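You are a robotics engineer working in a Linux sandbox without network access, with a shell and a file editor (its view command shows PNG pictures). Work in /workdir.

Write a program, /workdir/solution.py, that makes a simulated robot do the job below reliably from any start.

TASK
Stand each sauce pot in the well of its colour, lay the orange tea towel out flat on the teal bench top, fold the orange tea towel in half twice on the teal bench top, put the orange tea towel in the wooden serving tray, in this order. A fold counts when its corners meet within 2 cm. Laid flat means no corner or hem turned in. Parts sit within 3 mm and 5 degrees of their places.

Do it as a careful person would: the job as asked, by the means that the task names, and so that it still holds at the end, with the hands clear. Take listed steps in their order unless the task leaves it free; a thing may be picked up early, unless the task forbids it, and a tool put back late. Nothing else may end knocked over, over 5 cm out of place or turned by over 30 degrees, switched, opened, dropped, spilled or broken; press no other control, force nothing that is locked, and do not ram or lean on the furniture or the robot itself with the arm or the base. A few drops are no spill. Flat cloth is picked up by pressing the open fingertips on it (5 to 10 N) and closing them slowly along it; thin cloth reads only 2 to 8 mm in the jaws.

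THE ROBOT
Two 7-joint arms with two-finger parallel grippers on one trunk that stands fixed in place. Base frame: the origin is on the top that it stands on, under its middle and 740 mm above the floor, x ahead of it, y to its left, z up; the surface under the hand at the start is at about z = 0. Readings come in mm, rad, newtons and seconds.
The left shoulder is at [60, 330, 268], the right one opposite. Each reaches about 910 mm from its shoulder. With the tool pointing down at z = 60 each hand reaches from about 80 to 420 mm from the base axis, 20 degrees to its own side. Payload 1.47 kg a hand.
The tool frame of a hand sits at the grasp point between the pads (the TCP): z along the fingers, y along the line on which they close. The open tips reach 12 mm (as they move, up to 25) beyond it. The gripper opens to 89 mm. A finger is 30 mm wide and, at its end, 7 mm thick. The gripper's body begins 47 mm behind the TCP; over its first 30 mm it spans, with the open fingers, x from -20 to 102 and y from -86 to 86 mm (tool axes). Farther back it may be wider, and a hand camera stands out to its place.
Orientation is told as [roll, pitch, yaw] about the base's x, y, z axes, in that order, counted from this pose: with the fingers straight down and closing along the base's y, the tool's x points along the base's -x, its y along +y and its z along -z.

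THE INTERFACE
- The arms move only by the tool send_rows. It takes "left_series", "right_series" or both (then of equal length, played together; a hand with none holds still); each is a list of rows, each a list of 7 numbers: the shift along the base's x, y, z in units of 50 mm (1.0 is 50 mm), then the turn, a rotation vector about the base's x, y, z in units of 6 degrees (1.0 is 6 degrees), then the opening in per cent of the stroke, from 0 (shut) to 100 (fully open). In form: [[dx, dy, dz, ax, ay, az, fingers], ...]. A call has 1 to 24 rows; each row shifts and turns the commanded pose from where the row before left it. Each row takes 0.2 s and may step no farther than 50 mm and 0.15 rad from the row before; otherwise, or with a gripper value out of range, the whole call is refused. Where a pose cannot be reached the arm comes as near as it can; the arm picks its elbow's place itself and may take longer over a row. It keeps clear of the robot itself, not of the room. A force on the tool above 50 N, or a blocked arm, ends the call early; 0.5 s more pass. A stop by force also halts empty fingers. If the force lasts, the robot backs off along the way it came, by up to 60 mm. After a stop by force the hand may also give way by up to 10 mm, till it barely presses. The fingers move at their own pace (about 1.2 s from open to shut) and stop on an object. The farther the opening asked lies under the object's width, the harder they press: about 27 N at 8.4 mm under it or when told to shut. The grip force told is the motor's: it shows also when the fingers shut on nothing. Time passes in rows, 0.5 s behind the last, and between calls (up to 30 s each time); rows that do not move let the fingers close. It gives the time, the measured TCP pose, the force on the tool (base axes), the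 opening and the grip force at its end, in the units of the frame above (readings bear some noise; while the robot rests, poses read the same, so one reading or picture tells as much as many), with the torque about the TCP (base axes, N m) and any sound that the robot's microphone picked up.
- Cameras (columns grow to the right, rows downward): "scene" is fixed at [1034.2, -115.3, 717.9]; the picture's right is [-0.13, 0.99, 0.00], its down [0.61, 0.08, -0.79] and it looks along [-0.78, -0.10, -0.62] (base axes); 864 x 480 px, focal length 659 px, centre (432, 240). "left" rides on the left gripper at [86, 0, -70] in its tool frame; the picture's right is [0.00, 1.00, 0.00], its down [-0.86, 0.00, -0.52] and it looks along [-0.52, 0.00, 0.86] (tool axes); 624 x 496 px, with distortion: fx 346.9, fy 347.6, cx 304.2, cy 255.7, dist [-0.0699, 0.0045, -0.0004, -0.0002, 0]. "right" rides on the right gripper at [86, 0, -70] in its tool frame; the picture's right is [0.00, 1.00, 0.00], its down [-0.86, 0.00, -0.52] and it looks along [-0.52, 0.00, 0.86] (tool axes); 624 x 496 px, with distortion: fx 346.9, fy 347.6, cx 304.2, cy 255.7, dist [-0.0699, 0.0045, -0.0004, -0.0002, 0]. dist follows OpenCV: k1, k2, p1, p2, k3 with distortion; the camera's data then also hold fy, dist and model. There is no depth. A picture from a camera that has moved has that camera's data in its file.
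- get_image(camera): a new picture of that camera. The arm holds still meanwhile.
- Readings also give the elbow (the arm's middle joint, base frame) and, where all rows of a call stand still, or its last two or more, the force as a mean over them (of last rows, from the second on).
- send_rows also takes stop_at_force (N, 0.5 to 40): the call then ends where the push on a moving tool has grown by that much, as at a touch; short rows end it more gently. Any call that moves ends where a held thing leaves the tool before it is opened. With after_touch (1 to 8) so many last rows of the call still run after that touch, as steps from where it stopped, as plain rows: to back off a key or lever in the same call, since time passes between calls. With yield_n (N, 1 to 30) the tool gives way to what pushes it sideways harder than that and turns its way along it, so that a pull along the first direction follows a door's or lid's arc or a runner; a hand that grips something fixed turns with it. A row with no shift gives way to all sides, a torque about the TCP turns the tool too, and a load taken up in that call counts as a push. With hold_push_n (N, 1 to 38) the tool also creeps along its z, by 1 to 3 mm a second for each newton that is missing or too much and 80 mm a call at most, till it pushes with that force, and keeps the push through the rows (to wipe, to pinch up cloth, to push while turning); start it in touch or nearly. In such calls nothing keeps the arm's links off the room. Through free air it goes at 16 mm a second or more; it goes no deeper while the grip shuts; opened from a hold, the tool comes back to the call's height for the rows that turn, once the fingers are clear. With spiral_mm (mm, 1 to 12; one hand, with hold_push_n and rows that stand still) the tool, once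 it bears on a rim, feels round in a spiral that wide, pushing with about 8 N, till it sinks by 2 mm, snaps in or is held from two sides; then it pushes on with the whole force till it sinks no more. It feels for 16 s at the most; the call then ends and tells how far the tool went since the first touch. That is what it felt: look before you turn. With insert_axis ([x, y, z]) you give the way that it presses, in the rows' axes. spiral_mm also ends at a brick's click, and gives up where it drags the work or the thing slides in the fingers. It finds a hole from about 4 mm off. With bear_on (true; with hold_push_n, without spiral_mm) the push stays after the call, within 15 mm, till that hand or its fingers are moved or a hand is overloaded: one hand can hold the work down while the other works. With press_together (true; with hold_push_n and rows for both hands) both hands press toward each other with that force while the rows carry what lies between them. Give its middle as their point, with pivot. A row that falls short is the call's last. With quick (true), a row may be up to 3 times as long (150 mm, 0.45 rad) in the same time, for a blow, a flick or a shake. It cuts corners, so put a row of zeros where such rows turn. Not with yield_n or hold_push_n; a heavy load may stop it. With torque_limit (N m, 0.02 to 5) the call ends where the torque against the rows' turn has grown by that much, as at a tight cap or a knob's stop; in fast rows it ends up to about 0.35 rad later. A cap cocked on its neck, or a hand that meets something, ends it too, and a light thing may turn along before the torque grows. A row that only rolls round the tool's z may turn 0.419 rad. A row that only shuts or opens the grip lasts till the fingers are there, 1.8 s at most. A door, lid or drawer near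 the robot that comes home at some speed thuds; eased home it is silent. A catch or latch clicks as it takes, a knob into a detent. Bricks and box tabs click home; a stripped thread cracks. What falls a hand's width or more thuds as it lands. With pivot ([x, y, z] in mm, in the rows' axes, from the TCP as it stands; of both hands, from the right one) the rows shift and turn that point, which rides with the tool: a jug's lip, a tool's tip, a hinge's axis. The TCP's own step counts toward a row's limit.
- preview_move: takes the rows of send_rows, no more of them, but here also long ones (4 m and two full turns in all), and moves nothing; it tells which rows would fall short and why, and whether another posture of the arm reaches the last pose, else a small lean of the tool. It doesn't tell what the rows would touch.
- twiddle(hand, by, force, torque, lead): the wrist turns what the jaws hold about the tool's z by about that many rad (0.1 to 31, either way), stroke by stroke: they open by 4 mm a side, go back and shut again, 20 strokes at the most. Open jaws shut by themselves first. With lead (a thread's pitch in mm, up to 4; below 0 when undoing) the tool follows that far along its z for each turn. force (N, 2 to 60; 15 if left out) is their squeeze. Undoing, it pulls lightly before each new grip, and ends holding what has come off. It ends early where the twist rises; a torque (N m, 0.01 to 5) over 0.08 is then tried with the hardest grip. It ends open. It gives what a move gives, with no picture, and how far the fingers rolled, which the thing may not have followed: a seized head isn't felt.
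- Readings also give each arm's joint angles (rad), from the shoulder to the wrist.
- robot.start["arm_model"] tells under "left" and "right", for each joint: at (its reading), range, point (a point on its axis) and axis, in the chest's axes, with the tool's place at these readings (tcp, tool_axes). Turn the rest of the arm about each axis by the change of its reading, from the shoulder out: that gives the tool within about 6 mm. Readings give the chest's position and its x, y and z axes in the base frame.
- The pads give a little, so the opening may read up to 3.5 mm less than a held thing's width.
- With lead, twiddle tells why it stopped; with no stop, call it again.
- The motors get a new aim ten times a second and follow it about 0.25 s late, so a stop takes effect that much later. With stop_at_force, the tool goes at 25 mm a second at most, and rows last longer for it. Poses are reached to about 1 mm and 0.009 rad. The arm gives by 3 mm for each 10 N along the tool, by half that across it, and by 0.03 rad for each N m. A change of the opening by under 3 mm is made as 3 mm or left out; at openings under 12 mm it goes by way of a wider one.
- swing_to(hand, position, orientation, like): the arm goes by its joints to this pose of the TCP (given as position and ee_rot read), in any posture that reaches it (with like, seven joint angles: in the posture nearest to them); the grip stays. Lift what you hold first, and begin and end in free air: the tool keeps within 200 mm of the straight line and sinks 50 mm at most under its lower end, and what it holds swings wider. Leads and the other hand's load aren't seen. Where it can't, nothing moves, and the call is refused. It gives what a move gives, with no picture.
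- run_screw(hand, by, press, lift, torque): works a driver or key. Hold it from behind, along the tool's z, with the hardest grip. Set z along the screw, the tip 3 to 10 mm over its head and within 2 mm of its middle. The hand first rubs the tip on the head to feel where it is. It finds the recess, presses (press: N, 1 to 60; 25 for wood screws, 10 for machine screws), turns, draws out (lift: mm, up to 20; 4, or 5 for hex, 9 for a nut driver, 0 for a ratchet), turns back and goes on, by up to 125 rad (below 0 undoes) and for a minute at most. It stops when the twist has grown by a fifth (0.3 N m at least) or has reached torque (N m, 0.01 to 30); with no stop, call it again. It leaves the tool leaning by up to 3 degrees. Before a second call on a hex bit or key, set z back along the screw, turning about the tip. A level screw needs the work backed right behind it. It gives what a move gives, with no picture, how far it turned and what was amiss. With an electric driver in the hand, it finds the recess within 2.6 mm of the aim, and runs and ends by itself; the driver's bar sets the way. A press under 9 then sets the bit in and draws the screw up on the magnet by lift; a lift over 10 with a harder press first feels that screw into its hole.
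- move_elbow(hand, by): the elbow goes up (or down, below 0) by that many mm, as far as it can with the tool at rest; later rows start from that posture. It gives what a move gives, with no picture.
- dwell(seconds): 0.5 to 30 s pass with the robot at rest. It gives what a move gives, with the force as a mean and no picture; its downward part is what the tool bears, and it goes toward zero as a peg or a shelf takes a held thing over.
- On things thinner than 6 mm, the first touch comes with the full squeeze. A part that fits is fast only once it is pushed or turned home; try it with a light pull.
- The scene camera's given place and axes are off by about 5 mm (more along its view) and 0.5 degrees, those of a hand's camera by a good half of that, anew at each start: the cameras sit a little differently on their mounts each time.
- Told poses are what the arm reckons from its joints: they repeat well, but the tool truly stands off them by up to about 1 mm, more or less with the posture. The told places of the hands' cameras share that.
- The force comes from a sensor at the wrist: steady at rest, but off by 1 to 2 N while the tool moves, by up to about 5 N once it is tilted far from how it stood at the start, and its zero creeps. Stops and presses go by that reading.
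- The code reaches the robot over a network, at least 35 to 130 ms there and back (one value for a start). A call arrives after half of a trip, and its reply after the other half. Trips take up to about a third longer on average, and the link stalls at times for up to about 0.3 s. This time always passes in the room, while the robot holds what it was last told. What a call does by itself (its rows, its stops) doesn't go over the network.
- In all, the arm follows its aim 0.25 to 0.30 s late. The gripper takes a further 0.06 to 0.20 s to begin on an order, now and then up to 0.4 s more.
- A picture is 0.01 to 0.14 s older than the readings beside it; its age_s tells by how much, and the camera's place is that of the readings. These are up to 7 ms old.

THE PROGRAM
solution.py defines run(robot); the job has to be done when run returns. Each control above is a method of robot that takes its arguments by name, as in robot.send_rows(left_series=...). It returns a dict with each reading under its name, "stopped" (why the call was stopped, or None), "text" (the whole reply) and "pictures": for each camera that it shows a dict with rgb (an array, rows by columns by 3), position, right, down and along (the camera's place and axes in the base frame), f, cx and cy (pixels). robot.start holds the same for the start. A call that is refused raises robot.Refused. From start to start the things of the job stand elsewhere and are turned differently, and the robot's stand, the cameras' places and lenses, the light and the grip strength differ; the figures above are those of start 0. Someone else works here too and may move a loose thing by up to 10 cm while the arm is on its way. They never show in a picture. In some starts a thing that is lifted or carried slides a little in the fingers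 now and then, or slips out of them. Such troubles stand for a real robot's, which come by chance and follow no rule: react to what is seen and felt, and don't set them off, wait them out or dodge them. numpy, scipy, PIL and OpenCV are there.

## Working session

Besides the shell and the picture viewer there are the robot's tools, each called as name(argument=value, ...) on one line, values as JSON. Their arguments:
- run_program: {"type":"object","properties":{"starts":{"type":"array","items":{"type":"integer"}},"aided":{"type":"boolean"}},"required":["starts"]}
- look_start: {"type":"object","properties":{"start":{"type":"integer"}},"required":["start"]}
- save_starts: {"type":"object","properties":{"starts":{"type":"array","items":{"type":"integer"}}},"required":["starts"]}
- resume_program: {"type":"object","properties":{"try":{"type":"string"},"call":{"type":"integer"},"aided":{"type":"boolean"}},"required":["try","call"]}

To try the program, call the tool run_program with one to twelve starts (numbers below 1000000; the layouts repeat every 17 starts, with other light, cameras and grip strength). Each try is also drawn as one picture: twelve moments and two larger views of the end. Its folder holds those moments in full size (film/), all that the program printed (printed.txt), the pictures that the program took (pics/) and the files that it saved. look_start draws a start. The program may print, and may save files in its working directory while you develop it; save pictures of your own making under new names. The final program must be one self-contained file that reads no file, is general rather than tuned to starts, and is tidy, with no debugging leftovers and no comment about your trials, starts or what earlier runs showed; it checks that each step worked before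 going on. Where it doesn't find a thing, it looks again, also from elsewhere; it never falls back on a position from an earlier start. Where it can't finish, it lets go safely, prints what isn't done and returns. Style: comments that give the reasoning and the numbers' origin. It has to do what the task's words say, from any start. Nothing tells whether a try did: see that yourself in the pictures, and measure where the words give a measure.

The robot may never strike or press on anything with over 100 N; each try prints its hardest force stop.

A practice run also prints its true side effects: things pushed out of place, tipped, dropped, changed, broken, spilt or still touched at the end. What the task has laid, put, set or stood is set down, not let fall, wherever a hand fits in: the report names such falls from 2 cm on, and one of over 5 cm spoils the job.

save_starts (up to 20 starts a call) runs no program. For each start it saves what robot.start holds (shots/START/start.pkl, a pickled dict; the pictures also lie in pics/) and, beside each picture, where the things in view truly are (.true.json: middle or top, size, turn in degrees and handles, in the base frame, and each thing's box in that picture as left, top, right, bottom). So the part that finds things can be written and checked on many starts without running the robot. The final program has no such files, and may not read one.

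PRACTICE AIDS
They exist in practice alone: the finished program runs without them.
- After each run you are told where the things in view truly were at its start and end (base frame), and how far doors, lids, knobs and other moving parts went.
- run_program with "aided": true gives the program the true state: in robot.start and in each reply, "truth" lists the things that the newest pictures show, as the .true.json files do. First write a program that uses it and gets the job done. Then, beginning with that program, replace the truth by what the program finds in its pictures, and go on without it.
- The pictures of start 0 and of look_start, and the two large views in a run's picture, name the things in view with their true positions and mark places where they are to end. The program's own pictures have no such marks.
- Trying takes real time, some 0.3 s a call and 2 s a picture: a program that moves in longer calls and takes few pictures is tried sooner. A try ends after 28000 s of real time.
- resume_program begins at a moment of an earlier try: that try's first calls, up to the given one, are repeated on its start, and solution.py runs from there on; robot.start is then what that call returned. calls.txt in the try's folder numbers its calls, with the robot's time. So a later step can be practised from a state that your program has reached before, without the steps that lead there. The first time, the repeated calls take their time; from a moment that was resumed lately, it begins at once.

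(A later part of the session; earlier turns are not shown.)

View /workdir/v/a.png

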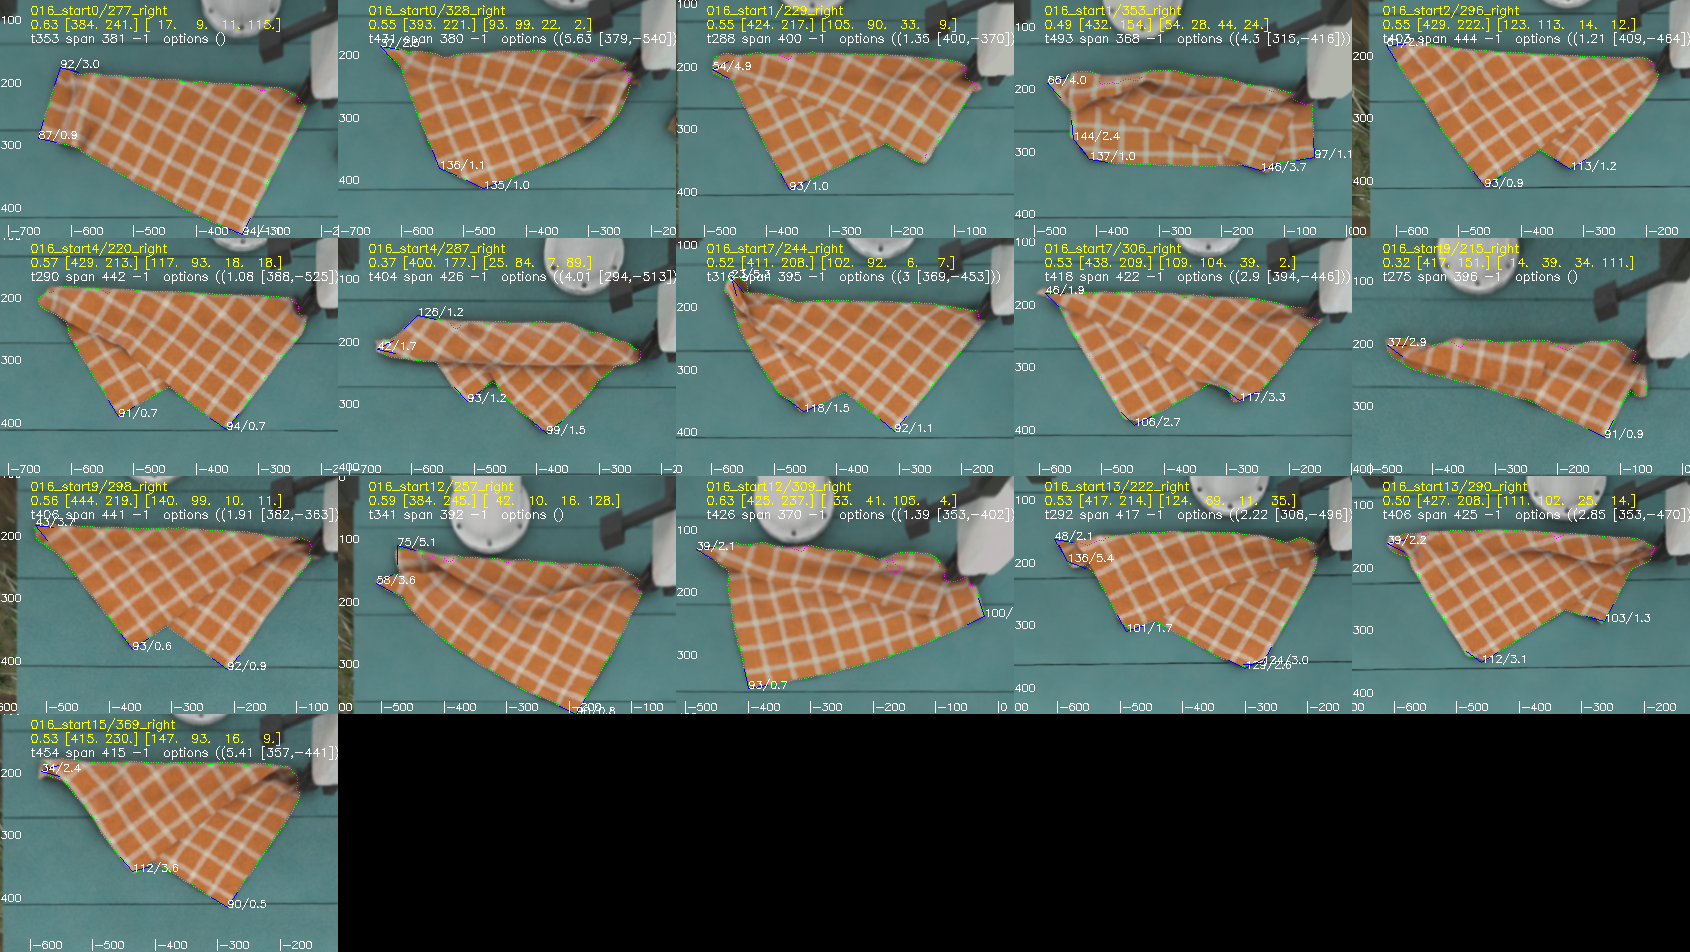

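```bash
cd /workdir; wc -l dev/*.py; cat dev/p0_core.py
```

```text
    44 dev/base0.py
    35 dev/c1.py
    42 dev/c2.py
    27 dev/c3.py
    17 dev/c4.py
    11 dev/c5.py
    56 dev/dbg.py
    38 dev/e1.py
    30 dev/e2.py
     6 dev/e3.py
     2 dev/e4.py
     5 dev/e5.py
     2 dev/e6.py
    30 dev/k1.py
    23 dev/lay.py
   107 dev/mock.py
    15 dev/mont.py
    27 dev/o1.py
   350 dev/p0_core.py
   212 dev/p1_see.py
   108 dev/p1t_see.py
   224 dev/p2_room.py
   382 dev/p3_pots.py
   508 dev/p4_towel.py
    16 dev/pl.py
    21 dev/pv.py
    48 dev/t1.py
    46 dev/t2.py
    19 dev/t3.py
    37 dev/t4.py
    34 dev/t5.py
    15 dev/t6.py
    48 dev/tl.py
    21 dev/top.py
  2606 total
import itertools
from collections import namedtuple
from functools import cached_property

import cv2
import numpy as np
from scipy import ndimage, optimize, signal
from scipy.spatial.transform import Rotation

HANDS = ("left", "right")
UP = np.array([0.0, 0.0, 1.0])
TOOL_DOWN = np.diag([-1.0, 1.0, -1.0])   # tool axes at roll = pitch = yaw = 0
TEAL = np.array([0.345, 0.51, 0.51])     # the bench's colour in a neutral picture
STROKE = 89.0                            # mm between the fully open fingers


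class GiveUp(Exception):
    """A step cannot be finished; the message says what is not done."""


# ----------------------------------------------------------------- geometry

def unit(v):
    return np.asarray(v, float) / max(np.linalg.norm(v), 1e-9)


def dist(a, b):
    return float(np.linalg.norm(np.subtract(a, b)))


def heading(v):
    return float(np.degrees(np.arctan2(v[1], v[0])))


def direction(degrees):
    return np.stack([np.cos(np.radians(degrees)), np.sin(np.radians(degrees))], axis=-1)


def left_of(v):
    return np.stack([-v[..., 1], v[..., 0]], axis=-1)


def wrap(degrees):
    return (degrees + 180.0) % 360.0 - 180.0


def at(xy, z):
    """Points from their x, y (any further coordinate is dropped) and a height."""
    xy = np.asarray(xy, float)[..., :2]
    return np.concatenate([xy, np.broadcast_to(z, xy.shape[:-1])[..., None]], axis=-1)


def climb(score, start, span):
    """The best point of `score` within `span` of `start`, by ever finer grids."""
    square = np.array(list(itertools.product(range(-6, 7), repeat=2)), float)
    for step in (span / 6, span / 24, span / 96):
        places = start + step * square
        scores = score(places)
        start = places[scores.argmax()]
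    return start, float(scores.max())


class Pose:
    """A tool pose: the TCP, the yaw and the lean, in degrees. The camera sits on the
    side opposite to direction(yaw) and looks that way. The lean tells how far the
    fingers point away from straight down: toward direction(yaw), and to its left."""

    def __init__(self, p, yaw, lean=(0.0, 0.0)):
        self.p, self.yaw, self.lean = np.array(p, float), float(yaw), np.array(lean, float)

    @classmethod
    def leaning(cls, p, yaw, level):
        """The same, with the lean given as a vector in the base's x and y."""
        return cls(p, yaw, (np.dot(level, direction(yaw)), np.dot(level, direction(yaw + 90))))

    @classmethod
    def of(cls, p, axes):
        level = np.degrees(np.arccos(np.clip(-axes[2, 2], -1, 1))) * unit(axes[:2, 2])
        upright = (cls(p, 0.0, level).axes @ TOOL_DOWN).T @ axes
        return cls.leaning(p, heading(-upright[:2, 0]), level)

    @property
    def axes(self):
        tilt = Rotation.from_rotvec([self.lean[1], -self.lean[0], 0.0], degrees=True)
        return (Rotation.from_euler("z", self.yaw, degrees=True) * tilt).as_matrix() @ TOOL_DOWN

    def moved(self, shift):
        return Pose(self.p + shift, self.yaw, self.lean)

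    def to(self, p):
        return Pose(p, self.yaw, self.lean)

    def toward(self, other, s):
        return Pose(self.p + s * (other.p - self.p), self.yaw + s * (other.yaw - self.yaw),
                    self.lean + s * (other.lean - self.lean))


class View:
    """One picture with its camera model."""

    def __init__(self, picture, mount=np.zeros(6)):
        self.picture = picture
        self.rgb = np.ascontiguousarray(picture["rgb"])
        told = np.array([picture[k] for k in ("right", "down", "along")], float).T
        # `mount` is how far the camera truly sits off its told place, in its own axes.
        self.origin = np.array(picture["position"], float) + told @ mount[:3]
        self.axes = told @ Rotation.from_rotvec(mount[3:], degrees=True).as_matrix()
        self.K = np.array([[picture["f"], 0, picture["cx"]],
                           [0, picture.get("fy", picture["f"]), picture["cy"]], [0, 0, 1.0]])
        self.lens = np.array(picture.get("dist", np.zeros(5)), float)

    def project(self, points):
        """Pixels of base-frame points; far outside the picture for those not in front."""
        points = np.asarray(points, float)
        c = (points.reshape(-1, 3) - self.origin) @ self.axes
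        x, y = (c[:, :2] / np.maximum(c[:, 2:], 1e-3)).T
        r2 = np.minimum(x * x + y * y, 3.0)   # the lens polynomial holds only in the picture
        k1, k2, p1, p2, k3 = self.lens[:5]
        radial = 1 + r2 * (k1 + r2 * (k2 + r2 * k3))
        u = x * radial + 2 * p1 * x * y + p2 * (r2 + 2 * x * x)
        v = y * radial + 2 * p2 * x * y + p1 * (r2 + 2 * y * y)
        pixels = np.c_[u, v] * self.K[[0, 1], [0, 1]] + self.K[:2, 2]
        pixels[c[:, 2] < 1] = -1e4
        return np.clip(pixels, -1e4, 1e4).reshape(points.shape[:-1] + (2,))

    def rays(self, pixels):
        flat = cv2.undistortPoints(np.asarray(pixels, float).reshape(-1, 1, 2), self.K, self.lens)
        rays = np.c_[flat.reshape(-1, 2), np.ones(len(flat))] @ self.axes.T
        return rays / np.linalg.norm(rays, axis=1, keepdims=True)

    def on_level(self, pixels, z):
        """x, y where the pixels' rays meet the level plane at height z."""
        rays = self.rays(pixels)
        reach = (z - self.origin[2]) / np.minimum(rays[:, 2:], -1e-3)
        return (self.origin + rays * reach)[:, :2].reshape(np.shape(pixels))

    def sample(self, image, points):
        """The image's values at base-frame points; 0 outside the picture."""
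        pixels = self.project(points).astype(np.float32)
        count = pixels.size // 2
        block = np.resize(pixels, (count // 1024 + 1, 1024, 2))   # remap limits a side's length
        values = cv2.remap(np.asarray(image, np.float32), block, None, cv2.INTER_LINEAR)
        return values.reshape(block.size // 2, -1)[:count].reshape(pixels.shape[:-1] + image.shape[2:])

    @cached_property
    def colour(self):
        """The picture, smoothed and scaled so that the bench has its usual teal:
        that takes out each camera's brightness and colour cast."""
        rgb = cv2.GaussianBlur(self.rgb.astype(np.float32) / 255.0, (0, 0), 0.7)
        h, s, v = cv2.split(cv2.cvtColor(rgb, cv2.COLOR_RGB2HSV))
        bench = (h > 140) & (h < 220) & (s > 0.15) & (v > 0.25)
        if bench.mean() < 0.02:
            return rgb
        return rgb * (TEAL / np.median(rgb[bench], axis=0)).astype(np.float32)

    @cached_property
    def mask(self):
        """Pixels by material. Each limit lies between the hues of the balanced
        materials: chilli 5, towel 24, wood 33, mango 44, mint 109, bench 180."""
        h, s, v = cv2.split(cv2.cvtColor(self.colour, cv2.COLOR_RGB2HSV))
        return {"teal": (h > 150) & (h < 210) & (s > 0.14) & (v > 0.16),
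                "red": ((h < 13) | (h > 345)) & (s > 0.42) & (v > 0.2),
                "yellow": (h > 38) & (h < 66) & (s > 0.46) & (v > 0.3),
                "green": (h > 90) & (h < 135) & (s > 0.28) & (v > 0.18),
                "white": (s < 0.13) & (v > 0.48),
                "wood": (h > 27) & (h < 38) & (s > 0.33) & (s < 0.56) & (v > 0.2),
                "orange": (h > 13) & (h < 29) & (s > 0.5) & (v > 0.2),
                "cloth": (h > 10) & (h < 70) & (s > 0.1) & (v > 0.42) | (h > 10) & (h < 40) & (s > 0.33) & (v > 0.15),
                "dark": (s < 0.2) & (v < 0.36)}


# ------------------------------------------------------------------- motion

class Chain:
    """One arm's joints, from arm_model. The robot follows rows with the least turn of
    its joints, so that the elbow drifts aside; the same rule here foretells where to."""

    def __init__(self, model, chest):
        self.points, self.axes = chest + model["point"], np.array(model["axis"])
        self.zero, self.range = np.array(model["at"]), np.array(model["range"])
        self.tcp, self.tool = chest + model["tcp"], np.array(model["tool_axes"]).T

    def state(self, joints):
        """A point on each joint's axis, these axes, the TCP and the tool's axes."""
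        turn, shift, points, axes = np.eye(3), np.zeros(3), [], []
        for point, axis, angle in zip(self.points, self.axes, joints - self.zero):
            points.append(turn @ point + shift)
            axes.append(turn @ axis)
            step = cv2.Rodrigues(axis * angle)[0]
            turn, shift = turn @ step, shift + turn @ (point - step @ point)
        return np.array(points), np.array(axes), turn @ self.tcp + shift, turn @ self.tool

    def solve(self, joints, p, tool):
        """The nearest joints for a tool pose close by, and the way in which they can
        turn without moving the tool. 300 mm count as much as a radian."""
        for _ in range(2):
            points, axes, tcp, now = self.state(joints)
            rates = np.c_[np.cross(axes, tcp - points) / 300, axes].T
            error = np.r_[(p - tcp) / 300, cv2.Rodrigues(tool @ now.T)[0][:, 0]]
            joints = joints + rates.T @ np.linalg.solve(rates @ rates.T + 1e-4 * np.eye(6), error)
        return joints, np.linalg.svd(rates)[2][6]

    def follow(self, joints, poses):
        track = [joints]
        for pose in poses:
            track.append(self.solve(track[-1], pose.p, pose.axes)[0])
        return np.array(track)

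    def swivels(self, joints, stray):
        """Other postures with the same tool pose, as far as a swing by the joints takes
        the tool no more than `stray` mm off its place."""
        held = self.state(joints)[2:]
        for sign in (1, -1):
            there, free = self.solve(joints, *held)
            way = sign * free
            for _ in range(6):
                there, free = self.solve(there + 0.25 * way, *held)
                way = free * np.sign(free @ way)
                if dist(self.state((joints + there) / 2)[2], held[0]) > stray:
                    break
                yield there


class Arms:
    """Both arms: keeps the latest readings and turns way points into rows."""

    def __init__(self, robot):
        self.robot, self.now = robot, robot.start
        model = robot.start["arm_model"]
        chest = np.array(robot.start["chest position"], float)
        self.chain = {h: Chain(model[h], chest) for h in HANDS}
        self.shoulder = {h: self.chain[h].points[0] for h in HANDS}
        # The two arms count their joints about the upright in opposite senses.
        self.sense = {h: np.sign(model[h]["axis"][0][2]) for h in HANDS}
        self.gap = {h: float(robot.start[h + "_opening"]) for h in HANDS}
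        self.mount = {camera: np.zeros(6) for camera in HANDS + ("scene",)}

    def note(self, reply):
        self.now = {**self.now, **reply}
        return reply

    def bearing(self, hand, p):
        return heading(np.subtract(p[:2], self.shoulder[hand][:2]))

    def twist(self, hand, pose):
        """The wrist's turn from the middle of its range, where the camera is on the
        side away from the shoulder. The joint ends at 175 degrees either way."""
        return wrap(pose.yaw - self.bearing(hand, pose.p) - 180.0)

    def unwound(self, hand, pose):
        """The pose with its yaw counted from that middle: between two such yaws the wrist
        does not cross its stop."""
        return Pose(pose.p, self.bearing(hand, pose.p) + 180.0 + self.twist(hand, pose), pose.lean)

    def pose(self, hand):
        """The measured pose, its yaw counted on through the wrist joint's turn."""
        axes = Rotation.from_euler("xyz", self.now[hand + "_ee_rot"]).as_matrix() @ TOOL_DOWN
        pose = Pose.of(self.now[hand + "_position"], axes)
        joint = -self.sense[hand] * np.degrees(self.joints(hand)[6])
        near = self.bearing(hand, pose.p) + 180.0 + joint
        pose.yaw = near + wrap(pose.yaw - near)
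        return pose

    def joints(self, hand):
        return np.array(self.now[hand + "_joint angles"], float)

    def opening(self, hand):
        return float(self.now[hand + "_opening"])

    def force(self, hand):
        return np.array(self.now[hand + "_contact_force"], float)

    def rows(self, paths, step, row_turn=0.14):
        """Rows through the way points, the hands keeping in time with each other; the
        interface allows 50 mm and 0.15 rad a row."""
        paths = {h: [p] if isinstance(p, Pose) else list(p) for h, p in paths.items()}
        here = {h: self.pose(h) for h in paths}
        series = {h: [] for h in paths}
        for k in range(max(map(len, paths.values()), default=0)):
            there, count = {}, 1
            for h, path in paths.items():
                goal = there[h] = self.unwound(h, path[min(k, len(path) - 1)])
                turn = np.radians(np.hypot(goal.yaw - here[h].yaw, dist(goal.lean, here[h].lean)))
                count = max(count, int(np.ceil(dist(goal.p, here[h].p) / step)),
                            int(np.ceil(turn / row_turn)))
            for h in paths:
                way = [here[h].toward(there[h], s) for s in np.linspace(0, 1, count + 1)]
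                for a, b in zip(way, way[1:]):
                    turn = Rotation.from_matrix(b.axes @ a.axes.T).as_rotvec(degrees=True)
                    series[h].append([*((b.p - a.p) / 50.0), *(turn / 6.0), self.percent(h)])
            here = there
        return {h: np.array(rows).tolist() for h, rows in series.items()}

    def percent(self, hand):
        return float(np.clip(100.0 * self.gap[hand] / STROKE, 0.0, 100.0))

    def send(self, series, **options):
        """Plays rows, 24 to a call; returns why they were stopped, or None."""
        for k in range(0, max(map(len, series.values()), default=0), 24):
            part = {h + "_series": rows[k:k + 24] for h, rows in series.items()}
            stopped = self.note(self.robot.send_rows(**part, **options))["stopped"]
            if stopped:
                return stopped
        return None

    def move(self, paths, step=48.0, **options):
        return self.send(self.rows(paths, step), **options)

    def reaches(self, paths):
        """Asks the robot whether it could follow these way points from where it is."""
        series = self.rows(paths, step=400.0, row_turn=1.5)
        try:
            reply = self.robot.preview_move(**{h + "_series": r for h, r in series.items()})
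        except self.robot.Refused:
            return False
        return "short" not in reply["text"]

    def off(self, hand, goal):
        """How far the hand is from a pose, in mm; a degree counts as a millimetre."""
        here = self.pose(hand)
        turn = Rotation.from_matrix(goal.axes @ here.axes.T).magnitude()
        return dist(here.p, goal.p) + float(np.degrees(turn))

    def settle(self, hand, goal):
        """A move ends up to 1 mm off its aim; a short step takes most of that out."""
        for _ in range(2):
            if self.off(hand, goal) > 0.6:
                self.move({hand: goal})

    def grip(self, gaps):
        self.gap.update(gaps)
        return self.send({h: [[0.0] * 6 + [self.percent(h)]] for h in gaps})

    def look(self, camera):
        reply = self.note(self.robot.get_image(camera=camera))
        return View(reply["pictures"][camera], self.mount[camera])

    def swing(self, hand, pose, like=None):
        """Goes by the joints, by default to a plain posture: elbow up, wrist near its
        middle. Tells whether the robot did so."""
        if like is None:
            turn = self.sense[hand] * np.radians([self.bearing(hand, pose.p), -self.twist(hand, pose)])
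            like = [turn[0], -0.2, 0.0, 1.9, 0.0, 1.4, turn[1]]
        angles = Rotation.from_matrix(pose.axes @ TOOL_DOWN.T).as_euler("xyz")
        try:
            reply = self.robot.swing_to(hand=hand, position=pose.p.tolist(),
                                        orientation=angles.tolist(), like=[float(a) for a in like])
        except self.robot.Refused:
            return False
        return not self.note(reply)["stopped"]
```

```bash
cd /workdir; cat dev/p2_room.py
```

```text
# ------------------------------------------------- keeping clear of the room

# The fence stands about 205 mm behind the origin. Poses are chosen so that an upright
# elbow stays before the first x; no move is made that takes it past the second.
REAR_PLANNED, REAR_NEVER = -135.0, -180.0


def tip_length(gap):
    """How far the fingertips reach beyond the TCP. The fingers swing on 55 mm links:
    12 mm when open and at most 25, as the interface says."""
    return np.sqrt(55.0 ** 2 - (35.5 - (STROKE - gap) / 2) ** 2) - 30.0


def elbow_rear(x, sideways):
    """The rearmost x of the elbow's housing, which reaches 60 mm round the joint and
    120 mm along its axis; `sideways` is that axis' x."""
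    return x - 60.0 - 60.0 * np.abs(sideways)


def hand_points(gap):
    """Points on the outside of the hand, in its tool frame."""
    tip, half = tip_length(gap), gap / 2
    blocks = [((-15, 0, 15), (half, half + 8), (tip, tip - 20)),       # pads
              ((-15, 15), (half + 20,), (tip - 42,)),                  # finger roots
              ((-20, 20), (half + 42,), (-47, -77)),                   # knuckles
              ((70, 86, 102), (0, 20), (-47, -90)),                    # camera
              ((-38, 38), (0, 55), (-80, -150)),                       # body
              ((-70,), (20,), (-85, -130)),                            # box on its back
              ((-45, 45), (25,), (-200, -260)), ((0,), (50,), (-200, -260))]   # wrist
    points = np.array([p for block in blocks for p in itertools.product(*block)], float)
    return np.r_[points, points * [1, -1, 1]]


class Room(Arms):
    """The arms together with what is known of the bench and the things on it."""

    def __init__(self, robot):
        super().__init__(robot)
        self.bench, self.tray, self.heap = None, None, []
        self.pots = {}                                        # colour: (place, height of its foot)
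        self.load = dict.fromkeys(HANDS, np.zeros((0, 3)))    # a held pot, in the tool frame

    def posts(self, without=()):
        """Upright cylinders to keep off, as rows of x, y, radius, bottom, top."""
        posts = [(0, 0, 52, 0, 60), (20, 0, 40, 55, 112), (-70, 0, 40, 55, 112),
                 (-15, 0, 28, 0, 900)]                        # the mast between the arms
        for x, y, _ in self.shoulder.values():
            posts += [(x, y, 64, 0, 14), (x, y, 48, 0, 200), (x, y, 78, 190, 330)]
        posts += [(*place, POT_RADIUS, 0, foot + POT_HEIGHT)
                  for colour, (place, foot) in self.pots.items() if colour not in without]
        return np.array(posts + ([] if "towel" in without else self.heap), float)

    def room_at(self, points, without=()):
        """The least distance from the points to the posts and the tray."""
        posts, z = self.posts(without), points[:, 2:]
        aside = np.linalg.norm(points[:, None, :2] - posts[:, :2], axis=2) - posts[:, 2]
        room = np.max([aside, z - posts[:, 4], posts[:, 3] - z], axis=0).min()
        for shape, top in ((self.tray.footprint, RIM_Z), (self.tray.box, WALL_Z)) if self.tray else ():
            room = min(room, np.maximum(-depth_in(shape, points), z[:, 0] - top).min())
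        return float(room)

    def clearance(self, pose, gap, without=()):
        return self.room_at(pose.p + hand_points(gap) @ pose.axes.T, without)

    def wrist(self, hand, pose):
        """The wrist joint as seen from the shoulder. It lies 247 mm behind the TCP and
        76 mm to the side, in the upright plane of the arm (arm_model)."""
        along = pose.axes[:, 2]
        flange = pose.p - 247.0 * along - self.shoulder[hand]
        return flange + 76.0 * unit(np.cross(np.cross(UP, flange), along))

    def stretch(self, hand, pose):
        return float(np.linalg.norm(self.wrist(hand, pose)))

    def rear(self, hand, pose):
        """How far back the elbow reaches when it stands over the line from shoulder to
        wrist; the upper arm is 298 mm long and the forearm 351 mm (arm_model)."""
        wrist = self.wrist(hand, pose)
        span, level = np.linalg.norm(wrist), np.linalg.norm(wrist[:2])
        opened = np.arccos(np.clip((298.0 ** 2 + span ** 2 - 351.0 ** 2) / (2 * 298.0 * span), -1, 1))
        out = 298.0 * np.cos(np.arctan2(wrist[2], level) + opened)
        return elbow_rear(self.shoulder[hand][0] + out * wrist[0] / level, wrist[1] / level)

    def in_reach(self, hand, pose):
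        """The arm spans 134 to 648 mm; folded up, it pushes its elbow back toward the
        fence. The robot keeps a wrist 180 mm from the other arm's shoulder."""
        return (160 < self.stretch(hand, pose) < 628 and abs(self.twist(hand, pose)) < 155
                and self.rear(hand, pose) > REAR_PLANNED
                and dist((pose.p - 200 * pose.axes[:, 2])[:2], self.shoulder[other(hand)][:2]) > 190)

    def route(self, hand, start, goal, z=0.0, near=190.0):
        """Way points on an arc round the hand's own shoulder, at the height z or more:
        a straight line might pass too near the arm's foot."""
        ends = [np.array([dist(p.p[:2], self.shoulder[hand][:2]), self.bearing(hand, p.p),
                          self.twist(hand, p), max(p.p[2], z), *p.lean]) for p in (start, goal)]
        legs = max(1 if near < 200 else 2, int(np.ceil(abs(ends[1][1] - ends[0][1]) / 28.0)))
        way = []
        for k in range(legs + 1):
            radius, bearing, twist, height, *lean = ends[0] + (ends[1] - ends[0]) * k / legs
            radius = max(radius, near) if 0 < k < legs else radius
            place = self.shoulder[hand][:2] + radius * direction(bearing)
            way.append(Pose(at(place, height), bearing + 180 + twist, lean))
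        return way[0 if start.p[2] < z - 3 else 1:] + ([goal] if goal.p[2] < z else [])

    def along(self, hand, start, way):
        """Poses every 30 mm or 15 degrees along the way points."""
        poses = []
        for a, b in zip([start] + way, way):
            a, b = self.unwound(hand, a), self.unwound(hand, b)
            count = int(max(dist(a.p, b.p) / 30, abs(a.yaw - b.yaw) / 15)) + 2
            poses += [a.toward(b, s) for s in np.linspace(0, 1, count)[1:]]
        return poses

    def clear_route(self, hand, start, goal, gap, load, without=()):
        """The lowest route on which the hand, and the tool-frame points of its `load`,
        keep 12 mm off everything, or as much as they have at its ends; else None."""
        points = np.r_[hand_points(gap), load]

        def room(pose):
            return self.room_at(pose.p + points @ pose.axes.T, without)

        need = min(12.0, room(start) - 1, room(goal) - 1)
        back = min(REAR_PLANNED, self.rear(hand, start), self.rear(hand, goal)) - 12
        for z, near in itertools.product((0.0, 115.0, 150.0, 190.0, 260.0), (190.0, 280.0, 380.0)):
            way = self.route(hand, start, goal, z, near)
            if all(room(p) > need and self.rear(hand, p) > back for p in self.along(hand, start, way)):
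                return way
        return None

    def foresee(self, hand, joints, poses):
        """For the arm following the poses from these joints: how far back its elbow
        reaches at each, and a cost that is under 1.5 where the elbow stays upright, off
        the fence and every joint off its stop."""
        chain = self.chain[hand]
        track = chain.follow(joints, poses)
        points, axes = (np.array(part) for part in zip(*(chain.state(q)[:2] for q in track)))
        rear = elbow_rear(points[:, 3, 0], axes[:, 3, 0])
        elbow, wrist = (points[:, k, :2] - points[0, 0, :2] for k in (3, 5))
        aside = (elbow * left_of(wrist)).sum(axis=1) / np.linalg.norm(wrist, axis=1)
        spare = np.minimum(track - chain.range[:, 0], chain.range[:, 1] - track).min(axis=1)
        cost = ((np.maximum(REAR_PLANNED - rear, 0) / 15) ** 2 + (aside / 100) ** 2
                + (track[:, 2] / 1.2) ** 2 + (np.maximum(0.15 - spare, 0) / 0.06) ** 2)
        return rear, float(cost.max())

    def prepare(self, hand, way):
        """Where the hand is in free air, swivels the elbow to the posture from which the
        arm follows the way best. Returns the cost that is left."""
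        here = self.pose(hand)
        poses = self.along(hand, here, way)
        body = here.p + np.r_[hand_points(self.gap[hand]), self.load[hand]] @ here.axes.T
        room = min(self.room_at(body), body[:, 2].min(), 50.0)
        for _ in range(3):
            cost = self.foresee(hand, self.joints(hand), poses)[1]
            if cost < 1.5 or room < 20:
                break
            options = [(self.foresee(hand, q, poses)[1], q) for q in self.chain[hand].swivels(self.joints(hand), room / 2)]
            least, like = min(options, key=lambda o: o[0], default=(cost, None))
            if least > cost - 0.6 or not self.swing(hand, here, like):
                break
            LOG("   swivel", hand, cost, least, self.off(hand, here))
            cost = least
        return cost

    def move(self, paths, step=48.0, **options):
        for hand, path in paths.items():
            poses = self.along(hand, self.pose(hand), [path] if isinstance(path, Pose) else list(path))
            rear = self.foresee(hand, self.joints(hand), poses)[0]
            if rear.min() < min(REAR_NEVER, rear[0] - 3):
                LOG("   FENCE", hand, rear[0], rear.min(), poses[0].p, poses[-1].p)
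                return "the elbow would meet the fence"
        return super().move(paths, step, **options)

    def travel(self, hand, goal, step=48.0, without=()):
        """Takes the hand to the goal if there is a way; tells whether it got there. A way
        that no one posture serves is taken leg by leg."""
        if self.off(hand, goal) < 2:
            return True
        way = self.clear_route(hand, self.pose(hand), goal, self.gap[hand], self.load[hand], without)
        if way is None:
            return False
        legs = [way] if self.prepare(hand, way) < 2.5 else [[pose] for pose in way]
        for leg in legs:
            if len(legs) > 1:
                self.prepare(hand, leg)
            if not self.reaches({hand: leg}) or self.move({hand: leg}, step):
                return False
        return self.off(hand, goal) < 8

    def rest_pose(self, hand):
        """High up on the hand's own side, out of the other hand's way and view."""
        bearing = 48.0 * np.sign(self.shoulder[hand][1])
        return Pose(at(self.shoulder[hand][:2] + 400 * direction(bearing), 380), bearing + 180)

    def park(self, hand):
        goal = self.rest_pose(hand)
        if self.off(hand, goal) > 15 and not self.travel(hand, goal):
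            here = self.pose(hand)
            self.move({hand: here.moved(-80 * here.axes[:, 2])})
            self.swing(hand, goal)

    def viewpoint(self, hand, target, distance, twist, lean=0.0):
        """A pose whose camera has the target at that distance, 18 degrees off the
        fingers' direction: in the upper part of the picture, clear of the fingers."""
        pose = Pose(np.zeros(3), self.bearing(hand, target) + 180 + twist, (lean, 0))
        sight = np.array([86.0, 0, -70]) + distance * np.array([-0.31, 0, 0.95])
        return pose.to(target - pose.axes @ sight)

    def look_at(self, hand, target, distance, twists=(0, 50, -50, 100, -100)):
        """A picture of the target from the first viewpoint that the hand can take."""
        for lean, twist in itertools.product((0, 20, -20, -40), twists):
            pose = self.viewpoint(hand, target, distance, twist, lean)
            if (self.in_reach(hand, pose) and self.clearance(pose, self.gap[hand]) > 10
                    and self.travel(hand, pose)):
                return self.look(hand)
        return None

    def nearer_hand(self, place):
        return min(HANDS, key=lambda h: dist(place[:2], self.shoulder[h][:2]))


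def other(hand):
    return HANDS[1 - HANDS.index(hand)]
```

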